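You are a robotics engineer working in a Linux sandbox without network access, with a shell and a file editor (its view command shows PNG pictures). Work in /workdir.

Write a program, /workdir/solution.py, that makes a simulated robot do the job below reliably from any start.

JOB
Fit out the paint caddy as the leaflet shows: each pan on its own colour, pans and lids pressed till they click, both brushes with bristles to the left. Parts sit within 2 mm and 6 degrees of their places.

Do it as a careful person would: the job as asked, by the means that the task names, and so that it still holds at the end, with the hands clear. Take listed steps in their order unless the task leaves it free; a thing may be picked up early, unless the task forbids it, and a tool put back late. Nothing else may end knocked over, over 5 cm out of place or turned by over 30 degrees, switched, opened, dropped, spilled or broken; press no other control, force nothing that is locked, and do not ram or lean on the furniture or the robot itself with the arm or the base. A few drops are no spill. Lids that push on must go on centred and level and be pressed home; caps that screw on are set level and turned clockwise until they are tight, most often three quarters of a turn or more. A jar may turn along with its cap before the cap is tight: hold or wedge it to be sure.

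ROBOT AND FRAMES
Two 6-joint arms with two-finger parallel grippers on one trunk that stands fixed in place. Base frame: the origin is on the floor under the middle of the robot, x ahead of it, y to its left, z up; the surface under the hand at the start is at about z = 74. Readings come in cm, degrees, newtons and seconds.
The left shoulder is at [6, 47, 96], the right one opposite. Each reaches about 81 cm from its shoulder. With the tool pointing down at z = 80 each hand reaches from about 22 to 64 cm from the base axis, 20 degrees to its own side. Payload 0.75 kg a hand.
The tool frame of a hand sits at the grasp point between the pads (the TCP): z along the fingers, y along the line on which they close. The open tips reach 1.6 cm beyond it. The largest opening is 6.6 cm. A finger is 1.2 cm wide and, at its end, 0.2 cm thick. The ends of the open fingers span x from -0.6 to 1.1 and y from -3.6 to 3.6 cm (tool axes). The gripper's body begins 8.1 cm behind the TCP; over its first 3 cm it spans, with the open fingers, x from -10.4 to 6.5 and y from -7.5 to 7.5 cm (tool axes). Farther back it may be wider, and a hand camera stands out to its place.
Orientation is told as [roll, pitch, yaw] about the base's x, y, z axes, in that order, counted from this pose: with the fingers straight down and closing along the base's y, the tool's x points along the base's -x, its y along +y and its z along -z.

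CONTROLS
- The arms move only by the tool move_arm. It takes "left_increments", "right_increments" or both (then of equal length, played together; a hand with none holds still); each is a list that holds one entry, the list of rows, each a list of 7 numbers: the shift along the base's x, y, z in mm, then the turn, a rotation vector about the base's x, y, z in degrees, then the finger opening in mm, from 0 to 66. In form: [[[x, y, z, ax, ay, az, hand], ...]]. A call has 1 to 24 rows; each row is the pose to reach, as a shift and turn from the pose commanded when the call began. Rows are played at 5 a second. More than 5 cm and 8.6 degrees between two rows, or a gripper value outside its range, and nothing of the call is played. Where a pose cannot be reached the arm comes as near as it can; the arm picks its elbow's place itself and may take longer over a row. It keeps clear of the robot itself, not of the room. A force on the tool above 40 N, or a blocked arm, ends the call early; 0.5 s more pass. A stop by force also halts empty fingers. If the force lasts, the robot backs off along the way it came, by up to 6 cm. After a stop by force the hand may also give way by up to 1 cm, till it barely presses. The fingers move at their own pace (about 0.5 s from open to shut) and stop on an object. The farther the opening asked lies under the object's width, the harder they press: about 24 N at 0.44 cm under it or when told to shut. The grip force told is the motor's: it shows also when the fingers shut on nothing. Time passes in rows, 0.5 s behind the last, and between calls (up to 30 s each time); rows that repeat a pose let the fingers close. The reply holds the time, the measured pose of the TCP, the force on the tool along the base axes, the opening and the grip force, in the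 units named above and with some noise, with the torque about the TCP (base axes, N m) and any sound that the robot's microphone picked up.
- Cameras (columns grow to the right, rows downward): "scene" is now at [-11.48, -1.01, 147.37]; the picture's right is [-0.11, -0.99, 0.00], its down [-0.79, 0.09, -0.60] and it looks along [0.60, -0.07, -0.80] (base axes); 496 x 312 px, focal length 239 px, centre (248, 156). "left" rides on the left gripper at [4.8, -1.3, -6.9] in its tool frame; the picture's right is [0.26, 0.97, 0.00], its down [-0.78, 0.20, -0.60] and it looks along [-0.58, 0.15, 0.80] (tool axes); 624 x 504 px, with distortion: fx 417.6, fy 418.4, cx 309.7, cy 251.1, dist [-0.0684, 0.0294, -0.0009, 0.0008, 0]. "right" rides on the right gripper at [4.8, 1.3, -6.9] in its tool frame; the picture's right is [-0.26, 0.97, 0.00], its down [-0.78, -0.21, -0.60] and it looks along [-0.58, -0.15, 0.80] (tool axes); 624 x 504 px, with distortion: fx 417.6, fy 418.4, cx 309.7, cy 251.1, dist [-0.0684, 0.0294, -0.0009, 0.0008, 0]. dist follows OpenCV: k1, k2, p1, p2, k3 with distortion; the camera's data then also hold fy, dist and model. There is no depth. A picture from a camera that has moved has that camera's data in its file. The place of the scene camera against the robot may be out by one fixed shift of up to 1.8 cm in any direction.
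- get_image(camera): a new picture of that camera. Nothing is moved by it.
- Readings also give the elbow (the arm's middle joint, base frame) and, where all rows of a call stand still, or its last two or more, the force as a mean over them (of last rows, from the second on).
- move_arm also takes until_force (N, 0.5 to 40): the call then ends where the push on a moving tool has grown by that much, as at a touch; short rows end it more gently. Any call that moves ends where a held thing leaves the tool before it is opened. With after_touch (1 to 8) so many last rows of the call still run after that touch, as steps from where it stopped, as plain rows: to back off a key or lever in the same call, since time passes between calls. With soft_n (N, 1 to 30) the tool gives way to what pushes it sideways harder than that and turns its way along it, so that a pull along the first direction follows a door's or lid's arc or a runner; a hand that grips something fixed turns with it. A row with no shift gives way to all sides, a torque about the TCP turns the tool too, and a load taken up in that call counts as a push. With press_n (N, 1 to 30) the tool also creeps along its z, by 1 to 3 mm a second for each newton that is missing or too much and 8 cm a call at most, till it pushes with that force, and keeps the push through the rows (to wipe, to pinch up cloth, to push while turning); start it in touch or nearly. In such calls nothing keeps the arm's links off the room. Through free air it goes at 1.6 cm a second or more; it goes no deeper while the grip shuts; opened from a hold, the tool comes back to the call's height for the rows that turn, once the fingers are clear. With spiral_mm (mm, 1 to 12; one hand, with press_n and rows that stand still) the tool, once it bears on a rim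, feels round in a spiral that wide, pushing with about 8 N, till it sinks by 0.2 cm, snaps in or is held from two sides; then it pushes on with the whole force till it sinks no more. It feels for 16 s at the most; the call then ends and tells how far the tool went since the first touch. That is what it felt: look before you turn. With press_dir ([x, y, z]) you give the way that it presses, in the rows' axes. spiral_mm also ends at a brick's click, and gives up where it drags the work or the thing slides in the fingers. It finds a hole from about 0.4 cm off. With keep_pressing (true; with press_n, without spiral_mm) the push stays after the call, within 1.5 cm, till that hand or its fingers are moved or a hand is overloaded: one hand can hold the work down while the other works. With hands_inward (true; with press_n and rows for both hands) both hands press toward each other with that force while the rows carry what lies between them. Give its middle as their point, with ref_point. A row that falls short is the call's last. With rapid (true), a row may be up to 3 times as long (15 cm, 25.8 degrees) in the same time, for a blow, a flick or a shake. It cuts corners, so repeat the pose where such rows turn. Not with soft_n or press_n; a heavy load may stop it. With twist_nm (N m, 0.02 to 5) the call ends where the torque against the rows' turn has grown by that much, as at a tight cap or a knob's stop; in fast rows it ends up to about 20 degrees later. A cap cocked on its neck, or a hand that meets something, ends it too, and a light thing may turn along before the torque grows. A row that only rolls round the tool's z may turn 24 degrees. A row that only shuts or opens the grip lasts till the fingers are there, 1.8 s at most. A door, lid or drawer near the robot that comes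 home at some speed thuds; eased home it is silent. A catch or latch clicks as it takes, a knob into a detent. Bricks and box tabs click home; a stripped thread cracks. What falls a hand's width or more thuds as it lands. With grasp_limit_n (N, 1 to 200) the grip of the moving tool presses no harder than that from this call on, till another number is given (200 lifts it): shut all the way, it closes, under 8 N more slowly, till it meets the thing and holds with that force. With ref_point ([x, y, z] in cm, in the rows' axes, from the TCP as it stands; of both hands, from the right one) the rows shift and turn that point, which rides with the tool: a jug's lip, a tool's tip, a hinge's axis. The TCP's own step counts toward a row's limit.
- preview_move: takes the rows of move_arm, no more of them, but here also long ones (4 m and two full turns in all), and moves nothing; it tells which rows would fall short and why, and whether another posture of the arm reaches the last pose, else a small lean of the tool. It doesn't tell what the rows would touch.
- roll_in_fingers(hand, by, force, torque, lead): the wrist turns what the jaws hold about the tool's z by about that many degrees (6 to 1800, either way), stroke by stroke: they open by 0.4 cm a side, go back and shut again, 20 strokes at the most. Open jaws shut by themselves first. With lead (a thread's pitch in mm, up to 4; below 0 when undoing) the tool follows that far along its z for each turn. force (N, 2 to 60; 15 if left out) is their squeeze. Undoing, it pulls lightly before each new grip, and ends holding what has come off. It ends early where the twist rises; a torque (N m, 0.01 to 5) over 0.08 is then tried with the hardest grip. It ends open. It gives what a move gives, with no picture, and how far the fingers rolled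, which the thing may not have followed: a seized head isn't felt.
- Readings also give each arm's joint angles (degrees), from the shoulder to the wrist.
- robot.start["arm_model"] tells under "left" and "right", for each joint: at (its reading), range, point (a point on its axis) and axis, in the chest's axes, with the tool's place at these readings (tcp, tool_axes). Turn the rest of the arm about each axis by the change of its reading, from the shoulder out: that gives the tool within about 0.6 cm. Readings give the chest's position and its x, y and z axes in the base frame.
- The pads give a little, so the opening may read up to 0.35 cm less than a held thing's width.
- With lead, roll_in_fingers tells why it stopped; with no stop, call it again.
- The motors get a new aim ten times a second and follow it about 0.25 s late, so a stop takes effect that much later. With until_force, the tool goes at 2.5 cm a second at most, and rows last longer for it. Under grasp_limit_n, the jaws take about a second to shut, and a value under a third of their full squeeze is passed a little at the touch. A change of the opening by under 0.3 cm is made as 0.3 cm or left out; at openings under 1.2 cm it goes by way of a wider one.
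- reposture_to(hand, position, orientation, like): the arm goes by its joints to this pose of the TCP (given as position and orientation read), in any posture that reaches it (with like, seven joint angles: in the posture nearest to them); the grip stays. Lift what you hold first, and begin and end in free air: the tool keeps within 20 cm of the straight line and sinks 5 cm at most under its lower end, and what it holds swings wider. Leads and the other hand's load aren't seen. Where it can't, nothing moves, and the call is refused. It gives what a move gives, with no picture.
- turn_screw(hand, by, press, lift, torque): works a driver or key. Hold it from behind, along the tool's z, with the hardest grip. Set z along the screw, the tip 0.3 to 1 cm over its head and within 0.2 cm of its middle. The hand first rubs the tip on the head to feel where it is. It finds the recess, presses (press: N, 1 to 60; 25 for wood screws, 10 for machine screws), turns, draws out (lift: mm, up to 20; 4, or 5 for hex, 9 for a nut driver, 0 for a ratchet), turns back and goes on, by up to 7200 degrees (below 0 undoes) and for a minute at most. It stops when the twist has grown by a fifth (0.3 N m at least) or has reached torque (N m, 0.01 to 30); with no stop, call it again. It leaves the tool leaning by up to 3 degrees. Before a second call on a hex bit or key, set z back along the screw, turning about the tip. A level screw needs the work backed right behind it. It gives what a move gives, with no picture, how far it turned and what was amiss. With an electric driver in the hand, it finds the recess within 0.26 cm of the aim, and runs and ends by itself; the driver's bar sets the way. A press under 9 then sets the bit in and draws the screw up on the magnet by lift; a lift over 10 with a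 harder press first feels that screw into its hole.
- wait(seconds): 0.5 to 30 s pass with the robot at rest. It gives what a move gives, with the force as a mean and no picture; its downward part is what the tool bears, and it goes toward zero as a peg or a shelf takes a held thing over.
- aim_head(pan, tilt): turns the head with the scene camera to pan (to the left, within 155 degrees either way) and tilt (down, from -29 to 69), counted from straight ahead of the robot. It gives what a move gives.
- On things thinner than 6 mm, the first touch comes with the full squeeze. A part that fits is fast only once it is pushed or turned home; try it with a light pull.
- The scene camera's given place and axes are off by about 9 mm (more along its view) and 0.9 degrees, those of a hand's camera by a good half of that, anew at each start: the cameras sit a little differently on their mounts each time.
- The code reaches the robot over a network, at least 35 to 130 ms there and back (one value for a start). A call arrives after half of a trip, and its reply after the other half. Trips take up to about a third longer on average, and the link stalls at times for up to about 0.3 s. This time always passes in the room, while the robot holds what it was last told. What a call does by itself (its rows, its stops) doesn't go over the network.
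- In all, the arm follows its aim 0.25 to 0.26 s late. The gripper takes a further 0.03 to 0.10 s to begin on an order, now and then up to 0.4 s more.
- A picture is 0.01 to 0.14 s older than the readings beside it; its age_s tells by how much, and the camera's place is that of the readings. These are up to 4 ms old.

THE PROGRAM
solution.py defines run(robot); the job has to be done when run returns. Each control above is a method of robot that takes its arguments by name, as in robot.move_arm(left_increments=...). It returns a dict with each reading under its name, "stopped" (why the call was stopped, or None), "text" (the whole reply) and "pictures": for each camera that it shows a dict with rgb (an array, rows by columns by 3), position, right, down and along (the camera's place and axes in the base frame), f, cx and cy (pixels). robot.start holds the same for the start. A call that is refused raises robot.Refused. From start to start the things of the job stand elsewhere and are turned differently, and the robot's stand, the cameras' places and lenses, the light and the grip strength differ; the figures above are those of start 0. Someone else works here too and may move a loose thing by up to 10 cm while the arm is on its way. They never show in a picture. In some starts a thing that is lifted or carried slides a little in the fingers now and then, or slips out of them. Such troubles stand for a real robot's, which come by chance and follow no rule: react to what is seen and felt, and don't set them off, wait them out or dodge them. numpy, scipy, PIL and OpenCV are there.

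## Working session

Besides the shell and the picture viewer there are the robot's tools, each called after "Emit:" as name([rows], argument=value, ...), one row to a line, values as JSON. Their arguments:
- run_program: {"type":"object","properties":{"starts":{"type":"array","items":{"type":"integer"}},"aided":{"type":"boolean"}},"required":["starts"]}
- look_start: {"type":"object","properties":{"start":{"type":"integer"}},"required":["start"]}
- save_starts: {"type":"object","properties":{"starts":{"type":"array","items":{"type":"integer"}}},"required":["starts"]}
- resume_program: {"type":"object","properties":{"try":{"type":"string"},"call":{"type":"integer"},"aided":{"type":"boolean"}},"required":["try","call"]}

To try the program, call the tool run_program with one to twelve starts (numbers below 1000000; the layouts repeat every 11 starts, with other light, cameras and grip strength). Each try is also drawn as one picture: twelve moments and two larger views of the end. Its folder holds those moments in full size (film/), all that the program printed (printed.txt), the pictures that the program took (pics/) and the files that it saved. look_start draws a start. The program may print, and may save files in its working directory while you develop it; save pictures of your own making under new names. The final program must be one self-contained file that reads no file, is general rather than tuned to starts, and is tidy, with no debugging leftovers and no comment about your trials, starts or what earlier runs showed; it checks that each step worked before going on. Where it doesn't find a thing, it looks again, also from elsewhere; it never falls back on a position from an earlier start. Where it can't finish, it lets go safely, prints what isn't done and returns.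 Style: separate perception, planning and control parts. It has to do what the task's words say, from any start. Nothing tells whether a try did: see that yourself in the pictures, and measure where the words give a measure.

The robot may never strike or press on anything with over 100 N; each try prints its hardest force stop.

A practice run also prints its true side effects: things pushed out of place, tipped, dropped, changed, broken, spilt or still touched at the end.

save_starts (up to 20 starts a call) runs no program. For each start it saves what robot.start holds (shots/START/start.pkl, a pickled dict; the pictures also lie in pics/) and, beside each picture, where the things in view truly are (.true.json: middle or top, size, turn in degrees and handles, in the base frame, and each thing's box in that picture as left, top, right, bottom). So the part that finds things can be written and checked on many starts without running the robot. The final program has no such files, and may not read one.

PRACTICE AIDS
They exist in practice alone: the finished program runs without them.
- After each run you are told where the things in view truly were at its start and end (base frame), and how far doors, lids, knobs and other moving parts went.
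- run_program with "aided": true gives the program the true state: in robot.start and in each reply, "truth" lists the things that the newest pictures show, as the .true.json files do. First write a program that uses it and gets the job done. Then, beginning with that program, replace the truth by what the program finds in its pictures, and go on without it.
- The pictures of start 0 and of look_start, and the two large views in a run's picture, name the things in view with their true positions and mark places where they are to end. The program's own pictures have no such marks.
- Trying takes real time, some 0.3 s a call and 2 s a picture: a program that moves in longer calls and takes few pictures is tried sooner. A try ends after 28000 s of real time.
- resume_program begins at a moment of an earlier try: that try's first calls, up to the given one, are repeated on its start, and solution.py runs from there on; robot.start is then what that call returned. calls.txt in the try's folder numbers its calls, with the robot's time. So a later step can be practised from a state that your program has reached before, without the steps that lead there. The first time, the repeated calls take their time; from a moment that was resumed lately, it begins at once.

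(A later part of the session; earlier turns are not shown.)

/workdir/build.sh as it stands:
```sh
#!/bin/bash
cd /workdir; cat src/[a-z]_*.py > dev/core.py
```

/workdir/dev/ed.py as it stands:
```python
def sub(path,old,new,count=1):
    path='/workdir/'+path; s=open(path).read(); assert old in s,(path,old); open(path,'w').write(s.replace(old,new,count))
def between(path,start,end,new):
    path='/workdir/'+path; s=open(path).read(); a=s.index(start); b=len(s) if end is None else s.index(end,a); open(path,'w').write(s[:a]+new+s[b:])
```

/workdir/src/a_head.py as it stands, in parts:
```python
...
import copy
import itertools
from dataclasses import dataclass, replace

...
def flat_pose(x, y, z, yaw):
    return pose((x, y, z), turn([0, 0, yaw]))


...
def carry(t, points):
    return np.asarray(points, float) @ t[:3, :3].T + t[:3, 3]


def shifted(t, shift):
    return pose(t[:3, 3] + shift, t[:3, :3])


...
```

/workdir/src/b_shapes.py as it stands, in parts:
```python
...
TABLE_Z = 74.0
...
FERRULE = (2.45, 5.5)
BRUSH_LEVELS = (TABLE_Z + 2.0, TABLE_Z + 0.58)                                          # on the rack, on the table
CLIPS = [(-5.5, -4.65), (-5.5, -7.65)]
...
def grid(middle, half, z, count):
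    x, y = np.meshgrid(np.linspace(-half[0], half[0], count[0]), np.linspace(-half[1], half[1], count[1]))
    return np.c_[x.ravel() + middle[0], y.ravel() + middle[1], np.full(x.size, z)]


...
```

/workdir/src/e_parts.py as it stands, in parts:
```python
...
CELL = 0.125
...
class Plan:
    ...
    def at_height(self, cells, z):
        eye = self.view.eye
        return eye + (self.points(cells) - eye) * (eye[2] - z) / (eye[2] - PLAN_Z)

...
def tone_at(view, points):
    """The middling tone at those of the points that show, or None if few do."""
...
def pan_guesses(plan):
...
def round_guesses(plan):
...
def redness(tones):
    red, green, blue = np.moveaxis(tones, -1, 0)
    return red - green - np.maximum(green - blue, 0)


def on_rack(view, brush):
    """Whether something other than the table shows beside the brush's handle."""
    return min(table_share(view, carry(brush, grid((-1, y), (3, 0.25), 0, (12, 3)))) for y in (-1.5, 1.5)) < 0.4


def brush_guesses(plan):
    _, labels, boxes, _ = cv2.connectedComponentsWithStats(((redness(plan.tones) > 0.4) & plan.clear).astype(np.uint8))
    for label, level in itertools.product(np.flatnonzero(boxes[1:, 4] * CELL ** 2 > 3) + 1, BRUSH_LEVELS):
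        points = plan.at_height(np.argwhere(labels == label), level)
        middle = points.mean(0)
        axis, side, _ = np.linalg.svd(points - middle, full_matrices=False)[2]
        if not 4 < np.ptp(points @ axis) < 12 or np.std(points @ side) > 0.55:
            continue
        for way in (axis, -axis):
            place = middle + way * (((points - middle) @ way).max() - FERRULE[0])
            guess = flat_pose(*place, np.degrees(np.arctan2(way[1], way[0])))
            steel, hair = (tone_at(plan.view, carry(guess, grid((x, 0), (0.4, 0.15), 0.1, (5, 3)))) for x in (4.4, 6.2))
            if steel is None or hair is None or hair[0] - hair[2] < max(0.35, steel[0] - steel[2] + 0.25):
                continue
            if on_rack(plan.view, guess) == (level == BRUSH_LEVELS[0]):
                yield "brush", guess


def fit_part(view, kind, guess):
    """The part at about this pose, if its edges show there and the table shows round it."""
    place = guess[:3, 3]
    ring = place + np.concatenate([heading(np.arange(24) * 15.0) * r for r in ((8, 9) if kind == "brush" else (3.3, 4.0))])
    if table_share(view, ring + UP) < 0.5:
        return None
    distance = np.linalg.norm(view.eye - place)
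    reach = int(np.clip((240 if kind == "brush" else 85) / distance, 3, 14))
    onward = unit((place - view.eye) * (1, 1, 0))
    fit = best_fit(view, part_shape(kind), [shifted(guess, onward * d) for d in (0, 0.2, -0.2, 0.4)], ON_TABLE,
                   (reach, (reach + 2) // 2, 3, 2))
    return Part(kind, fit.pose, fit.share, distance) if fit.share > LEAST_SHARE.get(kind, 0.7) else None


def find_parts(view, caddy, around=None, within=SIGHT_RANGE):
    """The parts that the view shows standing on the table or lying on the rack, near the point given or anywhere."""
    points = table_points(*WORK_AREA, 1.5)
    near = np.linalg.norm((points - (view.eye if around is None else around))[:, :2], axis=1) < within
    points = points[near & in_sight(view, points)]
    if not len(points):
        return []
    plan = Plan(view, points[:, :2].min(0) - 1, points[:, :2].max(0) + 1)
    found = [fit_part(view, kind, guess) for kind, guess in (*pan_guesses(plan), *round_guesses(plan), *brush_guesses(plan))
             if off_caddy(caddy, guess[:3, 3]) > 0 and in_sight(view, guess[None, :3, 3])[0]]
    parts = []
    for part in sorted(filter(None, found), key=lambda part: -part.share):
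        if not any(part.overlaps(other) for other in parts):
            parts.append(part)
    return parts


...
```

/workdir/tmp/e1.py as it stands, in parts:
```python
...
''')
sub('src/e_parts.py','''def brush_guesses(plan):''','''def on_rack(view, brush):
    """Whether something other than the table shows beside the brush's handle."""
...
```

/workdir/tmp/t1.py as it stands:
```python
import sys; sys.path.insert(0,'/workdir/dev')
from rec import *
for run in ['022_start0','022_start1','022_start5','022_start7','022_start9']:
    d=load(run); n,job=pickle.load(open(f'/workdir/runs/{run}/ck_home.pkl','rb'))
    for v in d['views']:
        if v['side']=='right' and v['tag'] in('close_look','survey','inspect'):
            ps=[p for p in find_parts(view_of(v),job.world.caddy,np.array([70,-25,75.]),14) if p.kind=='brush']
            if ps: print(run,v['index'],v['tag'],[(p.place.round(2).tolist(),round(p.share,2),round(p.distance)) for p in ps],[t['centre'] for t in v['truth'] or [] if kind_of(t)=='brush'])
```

```bash
cd /workdir && cat > tmp/e3.py <<'E'
import sys; sys.path.insert(0,'/workdir/dev')
from ed import *
sub('src/b_shapes.py','''BRUSH_LEVELS = (TABLE_Z + 2.0, TABLE_Z + 0.58)                                          # on the rack, on the table''',
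'''RACK_Z = TABLE_Z + 2.0                  # the height of a brush's axis on its rack
RACK_RISE = 1.42                        # how much higher that is than on the table''')
between('src/e_parts.py','def on_rack(','def fit_part(','''def brush_guesses(plan):
    _, labels, boxes, _ = cv2.connectedComponentsWithStats(((redness(plan.tones) > 0.4) & plan.clear).astype(np.uint8))
    for label in np.flatnonzero(boxes[1:, 4] * CELL ** 2 > 3) + 1:
        points = plan.at_height(np.argwhere(labels == label), RACK_Z)
        middle = points.mean(0)
        axis, side, _ = np.linalg.svd(points - middle, full_matrices=False)[2]
        if not 4 < np.ptp(points @ axis) < 12 or np.std(points @ side) > 0.55:
            continue
        for way in (axis, -axis):
            place = middle + way * (((points - middle) @ way).max() - FERRULE[0])
            guess = flat_pose(*place, np.degrees(np.arctan2(way[1], way[0])))
            steel, hair = (tone_at(plan.view, carry(guess, grid((x, 0), (0.4, 0.15), 0.1, (5, 3)))) for x in (4.4, 6.2))
            if steel is not None and hair is not None and hair[0] - hair[2] > max(0.35, steel[0] - steel[2] + 0.25):
                yield "brush", guess


''')
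sub('src/e_parts.py','''def find_parts(''','''def fit_brush(view, kind, guess):
    """The brush at about this pose on its rack or, if only the table shows beside it and it fits better so, on the table."""
    racked = fit_part(view, kind, guess)
    sides = [tone_at(view, carry(guess, grid((-1, y), (3, 0.25), 0, (12, 3)))) for y in (-1.5, 1.5)]
    if any(side is not None and side[0] - side[2] > 0.42 for side in sides):
        return racked
    sight = carry(guess, (FERRULE[0], 0, 0)) - view.eye
    lying = fit_part(view, kind, shifted(guess, sight * RACK_RISE / -sight[2]))
    return lying if lying and (not racked or lying.share > racked.share + 0.05) else racked


def find_parts(''')
sub('src/e_parts.py','''    found = [fit_part(view, kind, guess) for kind, guess in (*pan_guesses(plan), *round_guesses(plan), *brush_guesses(plan))
''','''    found = [(fit_brush if kind == "brush" else fit_part)(view, kind, guess)
             for kind, guess in (*pan_guesses(plan), *round_guesses(plan), *brush_guesses(plan))
''')
sub('src/a_head.py','import itertools\n','')
E
python tmp/e3.py && ./build.sh && time python tmp/t1.py | sed 's/np.float64//g'
```

```text
022_start0 38 survey [([70.31, -24.46, 76.0], (0.93), 53), ([74.72, -24.25, 76.0], (0.93), 56)] [[70.2, -23.7, 76.0], [74.5, -23.5, 76.0]]
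022_start0 40 survey [([70.23, -24.48, 76.0], (0.95), 42), ([74.66, -24.27, 76.0], (0.81), 45)] [[70.2, -23.7, 76.0], [74.5, -23.5, 76.0]]
022_start0 42 survey [([74.64, -24.23, 76.0], (1.0), 47), ([70.22, -24.44, 76.0], (0.99), 44)] [[70.2, -23.7, 76.0], [74.5, -23.5, 76.0]]
022_start0 239 survey [([70.13, -24.52, 76.0], (1.0), 46)] [[70.2, -23.7, 76.0], [74.5, -23.5, 76.0]]
022_start0 249 survey [([74.74, -24.2, 76.0], (0.98), 57), ([70.32, -24.43, 76.0], (0.92), 54)] [[70.2, -23.7, 76.0], [74.5, -23.5, 76.0]]
022_start0 251 survey [([70.29, -24.43, 76.0], (0.93), 49), ([74.72, -24.23, 76.0], (0.93), 51)] [[70.2, -23.7, 76.0], [74.5, -23.5, 76.0]]
022_start0 274 close_look [([74.72, -24.16, 76.0], (0.9), 20), ([70.27, -24.38, 76.0], (0.79), 17)] [[70.2, -23.7, 76.0], [74.5, -23.5, 76.0]]
022_start0 288 close_look [([74.7, -24.16, 76.0], (0.86), 17)] [[29.3, 8.0, 76.9], [74.5, -23.5, 76.0]]
022_start1 38 survey [([66.79, -32.13, 76.0], (0.98), 47), ([70.88, -30.42, 76.0], (0.97), 49)] [[66.8, -31.8, 76.0], [70.9, -30.0, 76.0]]
022_start1 40 survey [([67.02, -32.17, 76.0], (0.98), 53), ([71.13, -30.48, 76.0], (0.97), 55)] [[66.8, -31.8, 76.0], [70.9, -30.0, 76.0]]
022_start1 210 close_look [([66.96, -32.13, 76.0], (0.95), 29)] [[66.8, -31.8, 76.0], [70.9, -30.0, 76.0]]
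022_start1 255 close_look [([70.95, -30.24, 76.0], (0.94), 20), ([66.82, -31.96, 76.0], (0.9), 17)] [[66.8, -31.8, 76.0], [70.9, -30.0, 76.0]]
022_start1 274 close_look [([70.69, -30.35, 76.0], (0.9), 17)] [[29.6, 6.9, 76.9], [70.7, -30.1, 76.0]]
022_start5 37 survey [([66.09, -35.09, 76.0], (0.93), 52), ([70.48, -34.7, 76.0], (0.93), 55)] [[66.4, -34.7, 76.0], [70.7, -34.3, 76.0]]
022_start5 39 survey [([66.03, -35.03, 76.0], (1.0), 42), ([70.43, -34.68, 76.0], (1.0), 44)] [[66.4, -34.7, 76.0], [70.7, -34.3, 76.0]]
022_start5 234 close_look [([70.51, -34.72, 76.0], (0.88), 24), ([66.08, -35.08, 75.99], (0.83), 21)] [[66.4, -34.7, 76.0], [70.7, -34.3, 76.0]]
022_start5 315 close_look [([70.39, -34.65, 76.0], (0.8), 18), ([65.99, -35.01, 76.0], (0.76), 16)] [[66.4, -34.7, 76.0], [70.7, -34.3, 76.0]]
022_start5 330 close_look [([70.38, -34.65, 76.0], (0.89), 16)] [[29.1, 7.4, 76.9], [70.7, -34.3, 76.0]]
022_start7 41 survey [([60.98, -37.23, 76.0], (1.0), 44), ([65.4, -37.44, 76.0], (0.99), 46)] [[61.1, -37.0, 76.0], [65.5, -37.2, 76.0]]
022_start7 43 survey [([65.4, -37.34, 76.0], (0.98), 37), ([61.0, -37.13, 76.0], (0.94), 35)] [[61.1, -37.0, 76.0], [65.5, -37.2, 76.0]]
022_start7 318 close_look [([65.32, -37.37, 76.0], (0.86), 17), ([60.91, -37.14, 76.0], (0.8), 16)] [[61.1, -37.0, 76.0], [65.5, -37.2, 76.0]]
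022_start7 333 close_look [([65.07, -37.34, 76.0], (0.82), 17)] [[29.6, 7.9, 76.9], [65.3, -37.2, 76.0]]
022_start9 42 survey [([68.86, -35.02, 76.0], (0.97), 43), ([64.82, -33.3, 76.0], (0.93), 41)] [[64.4, -33.0, 76.0], [68.5, -34.7, 76.0]]
022_start9 44 survey [([64.79, -33.33, 76.0], (0.95), 46), ([68.84, -35.02, 76.0], (0.95), 49)] [[64.4, -33.0, 76.0], [68.5, -34.7, 76.0]]
022_start9 46 survey [([64.91, -33.32, 76.0], (1.0), 43), ([68.97, -35.03, 76.0], (1.0), 45)] [[64.4, -33.0, 76.0], [68.5, -34.7, 76.0]]
022_start9 286 close_look [([68.89, -35.03, 76.0], (0.85), 17), ([64.89, -33.34, 75.99], (0.75), 15)] [[64.4, -33.0, 76.0], [68.5, -34.7, 76.0]]
022_start9 305 close_look [([68.84, -35.09, 76.0], (0.83), 16)] [[28.2, 7.7, 76.9], [68.5, -34.7, 76.0]]
real	0m16.864s
user	0m16.883s
sys	0m0.144s
```

Emit:
run_program(starts=[33,34,35,36,37,38,39,40,41,42,43], aided=true)

```text
start 33: the program ran to its end; ended at 1004 s after 623 calls; force stops 3, the hardest at 46 N; side effects: none; picture: runs/024_start33/film.png
truly, at the start (base frame, cm): paint caddy middle [47.9, -3.4, 75.6], turned -95.0 degrees; steel water cup middle [47.0, -39.6, 75.8], turned -2.0 degrees; china mixing dish middle [48.0, -33.5, 74.9], turned 165.0 degrees; pocket brush middle [70.1, -23.8, 76.0], turned -178.0 degrees; steel water cup middle [48.1, -24.9, 75.8], turned 90.0 degrees; china mixing dish middle [53.0, -48.3, 74.9], turned 135.0 degrees; pocket brush middle [74.5, -23.5, 76.0], turned -178.0 degrees; white paint pan middle [46.8, 34.5, 74.8], turned -165.0 degrees; yellow paint pan middle [34.7, 33.8, 74.8], turned 124.0 degrees; orange paint pan middle [55.4, 21.3, 74.8], turned -80.0 degrees; red paint pan middle [47.8, 18.9, 74.8], turned 125.0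 degrees; pink paint pan middle [48.4, 43.7, 74.8], turned -109.0 degrees; purple paint pan middle [37.7, 25.8, 74.8], turned 96.0 degrees; blue paint pan middle [63.0, 24.0, 74.8], turned -102.0 degrees; teal paint pan middle [54.1, 37.0, 74.8], turned 131.0 degrees; green paint pan middle [40.9, 20.0, 74.8], turned -86.0 degrees
truly, at the end (base frame, cm): paint caddy middle [33.1, 3.0, 75.6], turned -90.0 degrees; china mixing dish middle [31.3, -3.4, 76.2], turned -156.0 degrees; pocket brush middle [28.5, 8.6, 76.9], turned 180.0 degrees; steel water cup middle [38.9, -9.2, 77.1], turned 108.0 degrees; china mixing dish middle [31.3, -9.2, 76.2], turned -179.0 degrees; pocket brush middle [25.4, 8.6, 76.9], turned -180.0 degrees; white paint pan middle [39.0, 16.3, 76.1], turned 90.0 degrees; yellow paint pan middle [39.0, 13.4, 76.1], turned 90.0 degrees; orange paint pan middle [39.0, 10.5, 76.1], turned -90.0 degrees; red paint pan middle [39.0, 7.6, 76.1], turned 90.0 degrees; pink paint pan middle [39.0, 4.7, 76.1], turned 90.0 degrees; purple paint pan middle [39.0, 1.8, 76.1], turned 90.0 degrees; blue paint pan middle [33.0, 16.3, 76.1], turned 89.0 degrees; teal paint pan middle [54.3, 36.9, 74.8], turned 130.0 degrees; green paint pan middle [33.0, 10.5, 76.1], turned -90.0 degrees; gold paint pan middle [33.0, 7.6, 76.1], turned 90.0 degrees
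Trying again: the left arm was stopped in row 9 (left hand): the force on the tool passed its limit at 42 N (the readings are from after the stop); the commanded pose is now the measured one
Trying again: the left arm was stopped in row 9 (left hand): the force on the tool passed its limit at 46 N (the readings are from after the stop); the commanded pose is now the measured one
Trying again: the teal does not go into its place
Trying again: the left arm was stopped in row 8 (left hand): the force on the tool passed its limit at 43 N (the readings are from after the stop); the commanded pose is now the measured one
Not done: teal

start 34: the program ran to its end; ended at 949 s after 596 calls; force stops 0; side effects: none; picture: runs/024_start34/film.png
truly, at the start (base frame, cm): paint caddy middle [47.5, -4.2, 75.6], turned -82.0 degrees; steel water cup middle [65.2, -5.4, 75.8], turned 20.0 degrees; china mixing dish middle [51.0, -45.1, 74.9], turned 88.0 degrees; pocket brush middle [66.8, -31.8, 76.0], turned -158.0 degrees; steel water cup middle [40.8, -45.3, 75.8], turned -96.0 degrees; china mixing dish middle [63.2, -48.4, 74.9], turned -156.0 degrees; pocket brush middle [70.9, -30.0, 76.0], turned -158.0 degrees; yellow paint pan middle [36.9, 32.4, 74.8], turned 85.0 degrees; orange paint pan middle [59.8, 28.2, 74.8], turned -119.0 degrees; red paint pan middle [58.0, 19.5, 74.8], turned -74.0 degrees; pink paint pan middle [60.2, 34.7, 74.8], turned -60.0 degrees; purple paint pan middle [33.5, 16.8, 74.8], turned 35.0 degrees; blue paint pan middle [46.5, 28.0, 74.8], turned 141.0 degrees; teal paint pan middle [68.2, 25.9, 74.8], turned 145.0 degrees; green paint pan middle [52.4, 23.2, 74.8], turned -156.0 degrees; gold paint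 pan middle [63.3, 8.4, 74.8], turned 140.0 degrees
truly, at the end (base frame, cm): paint caddy middle [33.4, 2.6, 75.6], turned -86.0 degrees; china mixing dish middle [32.1, -3.9, 76.2], turned 172.0 degrees; pocket brush middle [28.4, 7.8, 76.9], turned -176.0 degrees; china mixing dish middle [32.5, -9.8, 76.2], turned -46.0 degrees; pocket brush middle [25.4, 7.7, 76.9], turned -176.0 degrees; white paint pan middle [38.4, 16.2, 76.1], turned -86.0 degrees; yellow paint pan middle [38.6, 13.3, 76.1], turned 94.0 degrees; red paint pan middle [39.0, 7.6, 76.1], turned 94.0 degrees; pink paint pan middle [39.2, 4.7, 76.1], turned -86.0 degrees; purple paint pan middle [39.4, 1.8, 76.1], turned 94.0 degrees; blue paint pan middle [32.4, 15.8, 76.1], turned 94.0 degrees; teal paint pan middle [32.6, 12.9, 76.1], turned 94.0 degrees; green paint pan middle [32.8, 10.0, 76.1], turned 94.0 degrees; gold paint pan middle [33.0, 7.1, 76.1], turned 94.0 degrees; brown paint pan middle [33.2, 4.2, 76.1], turned -86.0 degrees; black paint pan middle [33.4, 1.4, 76.1], turned -86.0 degrees
Trying again: the teal does not go into its place
Trying again: the teal does not go into its place
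The caddy is fitted out.

start 35: the program ran to its end; ended at 904 s after 535 calls; force stops 0; side effects: none; picture: runs/024_start35/film.png
truly, at the start (base frame, cm): paint caddy middle [56.9, 8.0, 75.6], turned -88.0 degrees; steel water cup middle [38.5, 9.4, 75.8], turned -60.0 degrees; china mixing dish middle [37.1, -34.2, 74.9], turned 136.0 degrees; pocket brush middle [63.7, -23.0, 76.0], turned -168.0 degrees; steel water cup middle [53.5, -27.0, 75.8], turned -173.0 degrees; china mixing dish middle [39.9, -12.5, 74.9], turned -137.0 degrees; pocket brush middle [68.0, -22.0, 76.0], turned -168.0 degrees; white paint pan middle [51.0, 40.9, 74.8], turned -142.0 degrees; yellow paint pan middle [31.5, 32.2, 74.8], turned -125.0 degrees; orange paint pan middle [67.5, 32.6, 74.8], turned -11.0 degrees; red paint pan middle [55.5, 29.8, 74.8], turned 36.0 degrees; purple paint pan middle [39.5, 19.5, 74.8], turned -28.0 degrees; blue paint pan middle [57.8, 36.5, 74.8], turned 71.0 degrees; teal paint pan middle [69.8, 41.0, 74.8], turned 167.0 degrees; green paint pan middle [41.6, 32.6, 74.8], turned 165.0 degrees; gold paint pan middle [69.8, 27.0, 74.8], turned -2.0 degrees
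truly, at the end (base frame, cm): paint caddy middle [35.0, 2.2, 75.6], turned -88.0 degrees; steel water cup middle [40.9, -4.0, 77.1], turned -99.0 degrees; china mixing dish middle [33.4, -4.2, 76.2], turned -137.0 degrees; pocket brush middle [30.1, 7.8, 76.9], turned -178.0 degrees; steel water cup middle [41.1, -9.8, 77.1], turned -162.0 degrees; china mixing dish middle [33.6, -10.0, 76.2], turned -92.0 degrees; pocket brush middle [27.0, 7.7, 76.9], turned -178.0 degrees; white paint pan middle [40.4, 15.8, 76.1], turned 92.0 degrees; yellow paint pan middle [40.5, 12.9, 76.1], turned -88.0 degrees; orange paint pan middle [40.6, 10.0, 76.1], turned -88.0 degrees; red paint pan middle [40.7, 7.1, 76.1], turned -88.0 degrees; pink paint pan middle [40.8, 4.2, 76.1], turned -88.0 degrees; purple paint pan middle [40.9, 1.3, 76.1], turned -88.0 degrees; blue paint pan middle [34.4, 15.5, 76.1], turned -88.0 degrees; teal paint pan middle [34.5, 12.6, 76.1], turned 92.0 degrees; green paint pan middle [34.6, 9.7, 76.1], turned 92.0 degrees
Trying again: the fingers did not close on the purple
Trying again: a part is not where it was
The caddy is fitted out.

start 36: the program ran to its end; ended at 2077 s after 1224 calls; force stops 0; side effects: none; picture: runs/024_start36/film.png
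truly, at the start (base frame, cm): paint caddy middle [45.3, 10.9, 75.6], turned 35.0 degrees; steel water cup middle [47.5, -21.3, 75.8], turned 13.0 degrees; china mixing dish middle [58.8, -32.5, 74.9], turned 148.0 degrees; pocket brush middle [67.6, -14.2, 76.0], turned 149.0 degrees; steel water cup middle [36.8, -25.4, 75.8], turned -4.0 degrees; china mixing dish middle [30.5, -25.3, 74.9], turned 157.0 degrees; pocket brush middle [71.4, -16.4, 76.0], turned 149.0 degrees; white paint pan middle [54.9, 53.5, 74.8], turned -126.0 degrees; yellow paint pan middle [37.0, 41.2, 74.8], turned -53.0 degrees; orange paint pan middle [68.3, 40.6, 74.8], turned 175.0 degrees; red paint pan middle [47.4, 34.2, 74.8], turned 3.0 degrees; pink paint pan middle [72.3, 47.4, 74.8], turned -71.0 degrees; purple paint pan middle [32.3, 30.6, 74.8], turned 5.0 degrees; blue paint pan middle [53.5, 35.0, 74.8], turned 144.0 degrees; teal paint pan middle [55.6, 41.2, 74.8], turned -141.0 degrees; green paint pan middle [40.8, 36.0, 74.8], turned 53.0 degrees
truly, at the end (base frame, cm): paint caddy middle [33.7, 3.1, 75.6], turned -87.0 degrees; steel water cup middle [40.0, -8.9, 77.1], turned 26.0 degrees; china mixing dish middle [32.5, -9.2, 76.2], turned 179.0 degrees; pocket brush middle [28.7, 8.6, 76.9], turned -177.0 degrees; china mixing dish middle [32.2, -3.4, 76.2], turned -123.0 degrees; pocket brush middle [25.7, 8.8, 76.9], turned -177.0 degrees; white paint pan middle [39.0, 16.6, 76.1], turned 93.0 degrees; yellow paint pan middle [39.1, 13.7, 76.1], turned -87.0 degrees; orange paint pan middle [39.3, 10.8, 76.1], turned 93.0 degrees; red paint pan middle [39.4, 7.9, 76.1], turned -87.0 degrees; pink paint pan middle [39.5, 5.1, 76.1], turned 92.0 degrees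; purple paint pan middle [39.7, 2.2, 76.1], turned -87.0 degrees; blue paint pan middle [33.0, 16.4, 76.1], turned 93.0 degrees; teal paint pan middle [33.1, 13.5, 76.1], turned 93.0 degrees; green paint pan middle [33.3, 10.6, 76.1], turned -87.0 degrees; gold paint pan middle [33.4, 7.7, 76.1], turned -87.0 degrees
Trying again: the fingers did not close on the lid
Trying again: a part is not where it was
Trying again: a part is not where it was
Trying again: a part is not where it was
Trying again: no lid could be taken
Trying again: a part is not where it was
Trying again: no lid could be taken
Trying again: a part is not where it was
Trying again: a part is not where it was
Trying again: no lid could be taken
Trying again: the brush does not sit in its place
Trying again: no brush could be taken
Trying again: no brush could be taken
Not done: lid, brush

start 37: the program ran to its end; ended at 881 s after 531 calls; force stops 0; side effects: none; picture: runs/024_start37/film.png
truly, at the start (base frame, cm): paint caddy middle [55.0, 6.6, 75.6], turned -144.0 degrees; steel water cup middle [35.9, -16.9, 75.8], turned 168.0 degrees; china mixing dish middle [61.2, -25.5, 74.9], turned 18.0 degrees; pocket brush middle [67.5, -19.3, 76.0], turned 174.0 degrees; steel water cup middle [62.2, -13.9, 75.8], turned 2.0 degrees; china mixing dish middle [61.6, -40.9, 74.9], turned 108.0 degrees; pocket brush middle [71.9, -19.7, 76.0], turned 174.0 degrees; white paint pan middle [48.0, 59.9, 74.8], turned 67.0 degrees; yellow paint pan middle [38.0, 29.9, 74.8], turned -73.0 degrees; orange paint pan middle [67.1, 38.3, 74.8], turned -25.0 degrees; red paint pan middle [55.2, 28.8, 74.8], turned 7.0 degrees; pink paint pan middle [46.9, 45.0, 74.8],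 turned -108.0 degrees; purple paint pan middle [46.5, 25.8, 74.8], turned 94.0 degrees; blue paint pan middle [60.9, 32.6, 74.8], turned 113.0 degrees; teal paint pan middle [73.7, 45.5, 74.8], turned -55.0 degrees; green paint pan middle [44.7, 33.3, 74.8], turned -110.0 degrees
truly, at the end (base frame, cm): paint caddy middle [33.7, 2.4, 75.6], turned -91.0 degrees; steel water cup middle [40.9, -4.9, 77.6], turned -144.0 degrees; china mixing dish middle [31.9, -9.8, 76.2], turned -48.0 degrees; pocket brush middle [29.1, 8.1, 76.9], turned 179.0 degrees; steel water cup middle [39.4, -9.8, 77.1], turned 61.0 degrees; china mixing dish middle [31.9, -4.0, 76.2], turned -124.0 degrees; pocket brush middle [26.1, 8.2, 76.9], turned 179.0 degrees; white paint pan middle [39.8, 15.7, 76.1], turned -91.0 degrees; red paint pan middle [39.7, 7.0, 76.1], turned -91.0 degrees; pink paint pan middle [39.7, 4.1, 76.1], turned 90.0 degrees; purple paint pan middle [39.7, 1.2, 76.1], turned 89.0 degrees; blue paint pan middle [33.8, 15.7, 76.1], turned 90.0 degrees; teal paint pan middle [33.8, 12.8, 76.1], turned 89.0 degrees; green paint pan middle [33.7, 9.9, 76.1], turned -91.0 degrees; gold paint pan middle [33.7, 7.0, 76.1], turned 89.0 degrees; brown paint pan middle [33.7, 4.1, 76.1], turned -90.0 degrees
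Trying again: the left arm was stopped in row 5 (left hand): the held thing left the tool; the commanded pose is now the measured one
The caddy is fitted out.

start 38: the program ran to its end; ended at 850 s after 515 calls; force stops 0; side effects: none; picture: runs/024_start38/film.png
truly, at the start (base frame, cm): paint caddy middle [47.8, 2.4, 75.6], turned -1.0 degrees; steel water cup middle [36.8, -34.2, 75.8], turned -126.0 degrees; china mixing dish middle [46.1, -41.6, 74.9], turned -141.0 degrees; pocket brush middle [66.4, -34.7, 76.0], turned -176.0 degrees; steel water cup middle [42.9, -12.2, 75.8], turned -103.0 degrees; china mixing dish middle [68.3, -21.6, 74.9], turned -25.0 degrees; pocket brush middle [70.7, -34.3, 76.0], turned -176.0 degrees; white paint pan middle [47.4, 31.2, 74.8], turned -138.0 degrees; orange paint pan middle [45.0, 16.8, 74.8], turned 138.0 degrees; red paint pan middle [51.1, 17.3, 74.8], turned -114.0 degrees; pink paint pan middle [62.9, 37.5, 74.8], turned -37.0 degrees; purple paint pan middle [27.7, 7.7, 74.8], turned -100.0 degrees; blue paint pan middle [49.3, 25.3, 74.8], turned -86.0 degrees; teal paint pan middle [51.3, 36.9, 74.8], turned -107.0 degrees; green paint pan middle [35.6, 22.5, 74.8], turned 70.0 degrees; gold paint pan middle [57.6, 24.6, 74.8], turned -78.0 degrees
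truly, at the end (base frame, cm): paint caddy middle [34.1, 2.0, 75.6], turned -89.0 degrees; steel water cup middle [39.9, -4.3, 77.1], turned -103.0 degrees; china mixing dish middle [32.4, -4.4, 76.2], turned -44.0 degrees; pocket brush middle [29.3, 7.6, 76.9], turned -180.0 degrees; steel water cup middle [40.0, -10.2, 77.1], turned -72.0 degrees; china mixing dish middle [32.5, -10.2, 76.2], turned 43.0 degrees; pocket brush middle [26.3, 7.7, 76.9], turned 2.0 degrees; white paint pan middle [39.9, 15.4, 76.1], turned 91.0 degrees; yellow paint pan middle [39.9, 12.5, 76.1], turned -88.0 degrees; orange paint pan middle [39.9, 9.6, 76.1], turned 90.0 degrees; red paint pan middle [40.0, 6.7, 76.1], turned -89.0 degrees; pink paint pan middle [40.0, 3.8, 76.1], turned -89.0 degrees; purple paint pan middle [40.0, 0.9, 76.1], turned 91.0 degrees; blue paint pan middle [33.9, 15.3, 76.1], turned -90.0 degrees; teal paint pan middle [33.9, 12.4, 76.1], turned -89.0 degrees; green paint pan middle [33.9, 9.5, 76.1], turned 90.0 degrees
The caddy is fitted out.

start 39: the program ran to its end; ended at 997 s after 591 calls; force stops 0; side effects: none; picture: runs/024_start39/film.png
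truly, at the start (base frame, cm): paint caddy middle [55.3, 1.0, 75.6], turned -6.0 degrees; steel water cup middle [67.1, -38.9, 75.8], turned 162.0 degrees; china mixing dish middle [66.1, -26.3, 74.9], turned 137.0 degrees; pocket brush middle [72.0, -26.4, 76.0], turned 177.0 degrees; steel water cup middle [56.1, -18.6, 75.8], turned 78.0 degrees; china mixing dish middle [64.0, -48.1, 74.9], turned -113.0 degrees; pocket brush middle [76.4, -26.5, 76.0], turned 177.0 degrees; white paint pan middle [43.5, 47.1, 74.8], turned 145.0 degrees; yellow paint pan middle [32.9, 33.0, 74.8], turned -106.0 degrees; orange paint pan middle [53.7, 30.4, 74.8], turned -123.0 degrees; red paint pan middle [59.4, 18.9, 74.8], turned 108.0 degrees; pink paint pan middle [62.9, 45.6, 74.8], turned 74.0 degrees; purple paint pan middle [32.1, 12.5, 74.8], turned 28.0 degrees; blue paint pan middle [53.9, 21.5, 74.8], turned 94.0 degrees; teal paint pan middle [63.9, 27.2, 74.8], turned 139.0 degrees; green paint pan middle [39.1, 24.6, 74.8], turned 71.0 degrees
truly, at the end (base frame, cm): paint caddy middle [33.2, 2.8, 75.6], turned -85.0 degrees; steel water cup middle [38.5, -8.2, 77.7], turned -91.0 degrees; china mixing dish middle [32.6, -9.5, 76.2], turned -148.0 degrees; pocket brush middle [28.1, 7.9, 76.9], turned -175.0 degrees; steel water cup middle [39.4, -3.1, 77.1], turned 101.0 degrees; china mixing dish middle [32.1, -3.8, 76.2], turned -14.0 degrees; pocket brush middle [25.0, 7.7, 76.9], turned -174.0 degrees; white paint pan middle [37.9, 16.6, 76.1], turned 95.0 degrees; yellow paint pan middle [38.1, 13.7, 76.1], turned -85.0 degrees; orange paint pan middle [38.4, 10.8, 76.1], turned 95.0 degrees; red paint pan middle [38.7, 7.9, 76.1], turned 94.0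 degrees; pink paint pan middle [38.9, 5.0, 76.1], turned -85.0 degrees; purple paint pan middle [39.2, 2.1, 76.1], turned -85.0 degrees; blue paint pan middle [31.9, 16.0, 76.1], turned 95.0 degrees; teal paint pan middle [32.2, 13.1, 76.1], turned 95.0 degrees; green paint pan middle [32.4, 10.2, 76.1], turned 95.0 degrees
Trying again: the gold does not go into its place
The caddy is fitted out.

start 40: the program ran to its end; ended at 912 s after 539 calls; force stops 0; side effects: none; picture: runs/024_start40/film.png
truly, at the start (base frame, cm): paint caddy middle [55.1, -8.7, 75.6], turned 91.0 degrees; steel water cup middle [70.2, -23.8, 75.8], turned 44.0 degrees; china mixing dish middle [34.1, -37.4, 74.9], turned 84.0 degrees; pocket brush middle [61.1, -37.0, 76.0], turned 176.0 degrees; steel water cup middle [32.9, -11.6, 75.8], turned -121.0 degrees; china mixing dish middle [72.2, -54.4, 74.9], turned -156.0 degrees; pocket brush middle [65.5, -37.2, 76.0], turned 176.0 degrees; white paint pan middle [53.3, 33.0, 74.8], turned -120.0 degrees; yellow paint pan middle [44.9, 28.5, 74.8], turned -60.0 degrees; orange paint pan middle [63.2, 25.2, 74.8], turned -9.0 degrees; red paint pan middle [51.7, 12.4, 74.8], turned -102.0 degrees; pink paint pan middle [61.4, 33.0, 74.8], turned -48.0 degrees; purple paint pan middle [41.6, 10.5, 74.8], turned 91.0 degrees; blue paint pan middle [57.7, 18.8, 74.8], turned -104.0 degrees; teal paint pan middle [72.5, 29.0, 74.8], turned 168.0 degrees; green paint pan middle [45.6, 16.3, 74.8], turned 173.0 degrees
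truly, at the end (base frame, cm): paint caddy middle [34.9, 1.6, 75.6], turned -93.0 degrees; steel water cup middle [40.0, -10.9, 77.1], turned 107.0 degrees; china mixing dish middle [32.8, -4.7, 76.2], turned 164.0 degrees; pocket brush middle [30.6, 7.6, 76.9], turned 177.0 degrees; steel water cup middle [40.3, -5.1, 77.1], turned -80.0 degrees; china mixing dish middle [32.5, -10.5, 76.2], turned -62.0 degrees; pocket brush middle [27.5, 7.7, 76.9], turned 176.0 degrees; white paint pan middle [41.5, 14.6, 76.1], turned 87.0 degrees; yellow paint pan middle [41.3, 11.7, 76.1], turned -93.0 degrees; orange paint pan middle [41.2, 8.8, 76.1], turned -93.0 degrees; red paint pan middle [41.1, 5.9, 76.1], turned -93.0 degrees; pink paint pan middle [40.9, 3.0, 76.1], turned -93.0 degrees; purple paint pan middle [40.8, 0.1, 76.1], turned 87.0 degrees; blue paint pan middle [35.5, 14.9, 76.1], turned -93.0 degrees; teal paint pan middle [35.4, 12.0, 76.1], turned 87.0 degrees; green paint pan middle [35.2, 9.1, 76.1], turned 87.0 degrees
Trying again: the left arm was stopped in row 5 (left hand): the held thing left the tool; the commanded pose is now the measured one
The caddy is fitted out.

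start 41: the program ran to its end; ended at 64 s after 31 calls; force stops 0; side effects: none; picture: runs/024_start41/film.png
truly, at the start (base frame, cm): paint caddy middle [60.4, 2.0, 75.6], turned -88.0 degrees; steel water cup middle [41.3, -19.9, 75.8], turned 157.0 degrees; china mixing dish middle [52.3, -21.1, 74.9], turned 46.0 degrees; pocket brush middle [70.1, -30.9, 76.0], turned -178.0 degrees; steel water cup middle [43.0, -8.5, 75.8], turned 121.0 degrees; china mixing dish middle [41.0, -29.6, 74.9], turned -77.0 degrees; pocket brush middle [74.5, -30.7, 76.0], turned -178.0 degrees; white paint pan middle [48.8, 42.8, 74.8], turned 46.0 degrees; yellow paint pan middle [42.1, 33.9, 74.8], turned 111.0 degrees; orange paint pan middle [59.6, 29.0, 74.8], turned 102.0 degrees; red paint pan middle [46.2, 14.4, 74.8], turned -139.0 degrees; pink paint pan middle [61.1, 44.3, 74.8], turned 155.0 degrees; purple paint pan middle [37.1, 23.0, 74.8], turned -134.0 degrees; blue paint pan middle [47.7, 23.1, 74.8], turned -171.0 degrees; teal paint pan middle [66.3, 39.6, 74.8], turned -112.0 degrees; green paint pan middle [52.6, 22.9, 74.8], turned -106.0 degrees
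truly, at the end (base frame, cm): paint caddy middle [60.6, 3.7, 75.6], turned -95.0 degrees; steel water cup middle [41.3, -19.9, 75.8], turned 157.0 degrees; china mixing dish middle [52.3, -21.1, 74.9], turned 46.0 degrees; pocket brush middle [70.1, -30.9, 76.0], turned -178.0 degrees; steel water cup middle [49.0, 1.1, 75.8], turned 61.0 degrees; china mixing dish middle [41.0, -29.6, 74.9], turned -77.0 degrees; pocket brush middle [74.5, -30.7, 76.0], turned -178.0 degrees; white paint pan middle [48.8, 42.8, 74.8], turned 46.0 degrees; yellow paint pan middle [42.1, 33.9, 74.8], turned 111.0 degrees; red paint pan middle [46.2, 14.4, 74.8], turned -139.0 degrees; pink paint pan middle [61.1, 44.3, 74.8], turned 155.0 degrees; purple paint pan middle [37.1, 23.0, 74.8], turned -134.0 degrees; blue paint pan middle [47.7, 23.1, 74.8], turned -171.0 degrees; teal paint pan middle [66.3, 39.6, 74.8], turned -112.0 degrees; green paint pan middle [52.6, 22.9, 74.8], turned -106.0 degrees; gold paint pan middle [66.2, 26.6, 74.8], turned 158.0 degrees
Cannot go on: the left arm did not get to [61.9 23.4 84.2]
Not done: white, yellow, orange, red, pink, purple, blue, teal, green, gold, brown, black, dish, dish, cup, cup, lid, lid, brush, brush

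start 42: the program ran to its end; ended at 859 s after 538 calls; force stops 0; side effects: none; picture: runs/024_start42/film.png
truly, at the start (base frame, cm): paint caddy middle [43.9, -6.1, 75.6], turned 5.0 degrees; steel water cup middle [41.8, -47.1, 75.8], turned -104.0 degrees; china mixing dish middle [34.3, -41.7, 74.9], turned 108.0 degrees; pocket brush middle [64.4, -32.9, 76.0], turned 156.0 degrees; steel water cup middle [51.6, -33.1, 75.8], turned -165.0 degrees; china mixing dish middle [31.5, -28.7, 74.9], turned -88.0 degrees; pocket brush middle [68.5, -34.6, 76.0], turned 156.0 degrees; white paint pan middle [45.8, 40.0, 74.8], turned 176.0 degrees; yellow paint pan middle [29.7, 27.1, 74.8], turned -109.0 degrees; orange paint pan middle [55.5, 22.0, 74.8], turned 152.0 degrees; red paint pan middle [43.7, 9.3, 74.8], turned 23.0 degrees; pink paint pan middle [52.5, 40.2, 74.8], turned -37.0 degrees; purple paint pan middle [49.2, 15.7, 74.8], turned 163.0 degrees; blue paint pan middle [40.2, 16.8, 74.8], turned 0.0 degrees; teal paint pan middle [66.6, 32.6, 74.8], turned 106.0 degrees; green paint pan middle [43.4, 27.2, 74.8], turned 5.0 degrees
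truly, at the end (base frame, cm): paint caddy middle [33.4, 2.3, 75.6], turned -90.0 degrees; steel water cup middle [39.2, -4.1, 77.1], turned -58.0 degrees; china mixing dish middle [31.7, -4.1, 76.2], turned -158.0 degrees; pocket brush middle [28.8, 8.0, 76.9], turned -180.0 degrees; steel water cup middle [39.3, -9.9, 77.1], turned -138.0 degrees; china mixing dish middle [31.7, -9.8, 76.2], turned -76.0 degrees; pocket brush middle [25.8, 7.9, 76.9], turned -180.0 degrees; white paint pan middle [39.3, 15.7, 76.1], turned 90.0 degrees; yellow paint pan middle [39.3, 12.8, 76.1], turned -90.0 degrees; orange paint pan middle [39.3, 9.9, 76.1], turned 91.0 degrees; red paint pan middle [39.3, 7.0, 76.1], turned 90.0 degrees; pink paint pan middle [39.4, 4.1, 76.1], turned -89.0 degrees; purple paint pan middle [39.4, 1.2, 76.1], turned 90.0 degrees; blue paint pan middle [33.3, 15.6, 76.1], turned 90.0 degrees; teal paint pan middle [33.3, 12.7, 76.1], turned 90.0 degrees; green paint pan middle [33.3, 9.8, 76.1], turned -90.0 degrees
Trying again: the fingers did not close on the black
Trying again: a part is not where it was
The caddy is fitted out.

start 43: the program ran to its end; ended at 1952 s after 1222 calls; force stops 7, the hardest at 47 N; side effects: none; picture: runs/024_start43/film.png
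truly, at the start (base frame, cm): paint caddy middle [51.3, -2.5, 75.6], turned -2.0 degrees; steel water cup middle [41.4, -35.2, 75.8], turned -26.0 degrees; china mixing dish middle [28.3, -28.6, 74.9], turned 115.0 degrees; pocket brush middle [61.0, -35.0, 76.0], turned -172.0 degrees; steel water cup middle [66.6, -20.1, 75.8], turned 33.0 degrees; china mixing dish middle [75.0, -36.2, 74.9], turned -142.0 degrees; pocket brush middle [65.3, -34.3, 76.0], turned -172.0 degrees; white paint pan middle [53.2, 48.4, 74.8], turned -40.0 degrees; yellow paint pan middle [34.3, 32.1, 74.8], turned 162.0 degrees; orange paint pan middle [57.1, 30.4, 74.8], turned -132.0 degrees; red paint pan middle [55.6, 12.4, 74.8], turned -79.0 degrees; pink paint pan middle [56.2, 40.4, 74.8], turned 120.0 degrees; purple paint pan middle [41.6, 18.6, 74.8], turned 22.0 degrees; blue paint pan middle [51.0, 25.1, 74.8], turned -29.0 degrees; teal paint pan middle [74.1, 27.9, 74.8], turned -62.0 degrees; green paint pan middle [36.0, 14.8, 74.8], turned -43.0 degrees
truly, at the end (base frame, cm): paint caddy middle [31.8, 3.7, 75.6], turned -84.0 degrees; steel water cup middle [38.1, -2.2, 77.1], turned 8.0 degrees; china mixing dish middle [30.7, -3.0, 76.2], turned -159.0 degrees; pocket brush middle [26.6, 8.8, 76.9], turned -174.0 degrees; steel water cup middle [38.8, -7.9, 77.1], turned 108.0 degrees; china mixing dish middle [31.3, -8.7, 76.2], turned -55.0 degrees; pocket brush middle [23.5, 8.5, 76.9], turned -175.0 degrees; white paint pan middle [36.4, 17.5, 76.1], turned -84.0 degrees; yellow paint pan middle [36.7, 14.6, 76.1], turned 95.0 degrees; orange paint pan middle [57.4, 30.2, 74.8], turned -132.0 degrees; red paint pan middle [37.2, 8.8, 76.1], turned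 -84.0 degrees; pink paint pan middle [37.5, 5.9, 76.1], turned 96.0 degrees; purple paint pan middle [37.8, 3.1, 76.1], turned 96.0 degrees; blue paint pan middle [51.3, 25.0, 74.8], turned -27.0 degrees; teal paint pan middle [57.2, 38.2, 74.8], turned -129.0 degrees; green paint pan middle [31.0, 11.1, 76.1], turned -84.0 degrees
Trying again: the right arm was stopped in row 4 (right hand): the held thing left the tool; the commanded pose is now the measured one
Trying again: the left arm was stopped in row 9 (left hand): the force on the tool passed its limit at 42 N (the readings are from after the stop); the commanded pose is now the measured one
Trying again: the orange does not go into its place
Trying again: the orange does not go into its place
Trying again: the left arm was stopped in row 9 (left hand): the force on the tool passed its limit at 42 N (the readings are from after the stop); the commanded pose is now the measured one
Trying again: the red does not go into its place
Trying again: the pink does not go into its place
Trying again: the pink does not go into its place
Trying again: the left arm was stopped in row 6 (left hand): the force on the tool passed its limit at 47 N (the readings are from after the stop); the commanded pose is now the measured one
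Trying again: the left arm was stopped in row 9 (left hand): the force on the tool passed its limit at 44 N (the readings are from after the stop); the commanded pose is now the measured one
Trying again: the left arm was stopped in row 8 (left hand): the force on the tool passed its limit at 46 N (the readings are from after the stop); the commanded pose is now the measured one
Trying again: the left arm was stopped in row 9 (left hand): the force on the tool passed its limit at 41 N (the readings are from after the stop); the commanded pose is now the measured one
Trying again: the teal does not go into its place
Trying again: the left arm was stopped in row 8 (left hand): the force on the tool passed its limit at 46 N (the readings are from after the stop); the commanded pose is now the measured one
Trying again: the gold does not go into its place
Not done: orange, blue, teal
```

```bash
cd /workdir; cat runs/024_start41/trace.txt | cut -c1-260 | tail; tail -12 runs/024_start41/calls.txt | cut -c1-250
```

```text
[30]    TEXT None ['left hand out of reach, approached as far as the arm can: row 12 (row 12: joint 2 at its end (1 is at the shoulder); short by 0.6 cm and 4.0 degrees)']
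20 38.0 s move_arm
21 41.6 s move_arm
22 41.6 s get_image
23 45.1 s move_arm
24 45.2 s get_image
25 48.7 s move_arm
26 48.8 s get_image
27 51.8 s move_arm
28 51.9 s get_image
29 56.2 s move_arm
30 59.2 s move_arm
31 63.6 s move_arm
```

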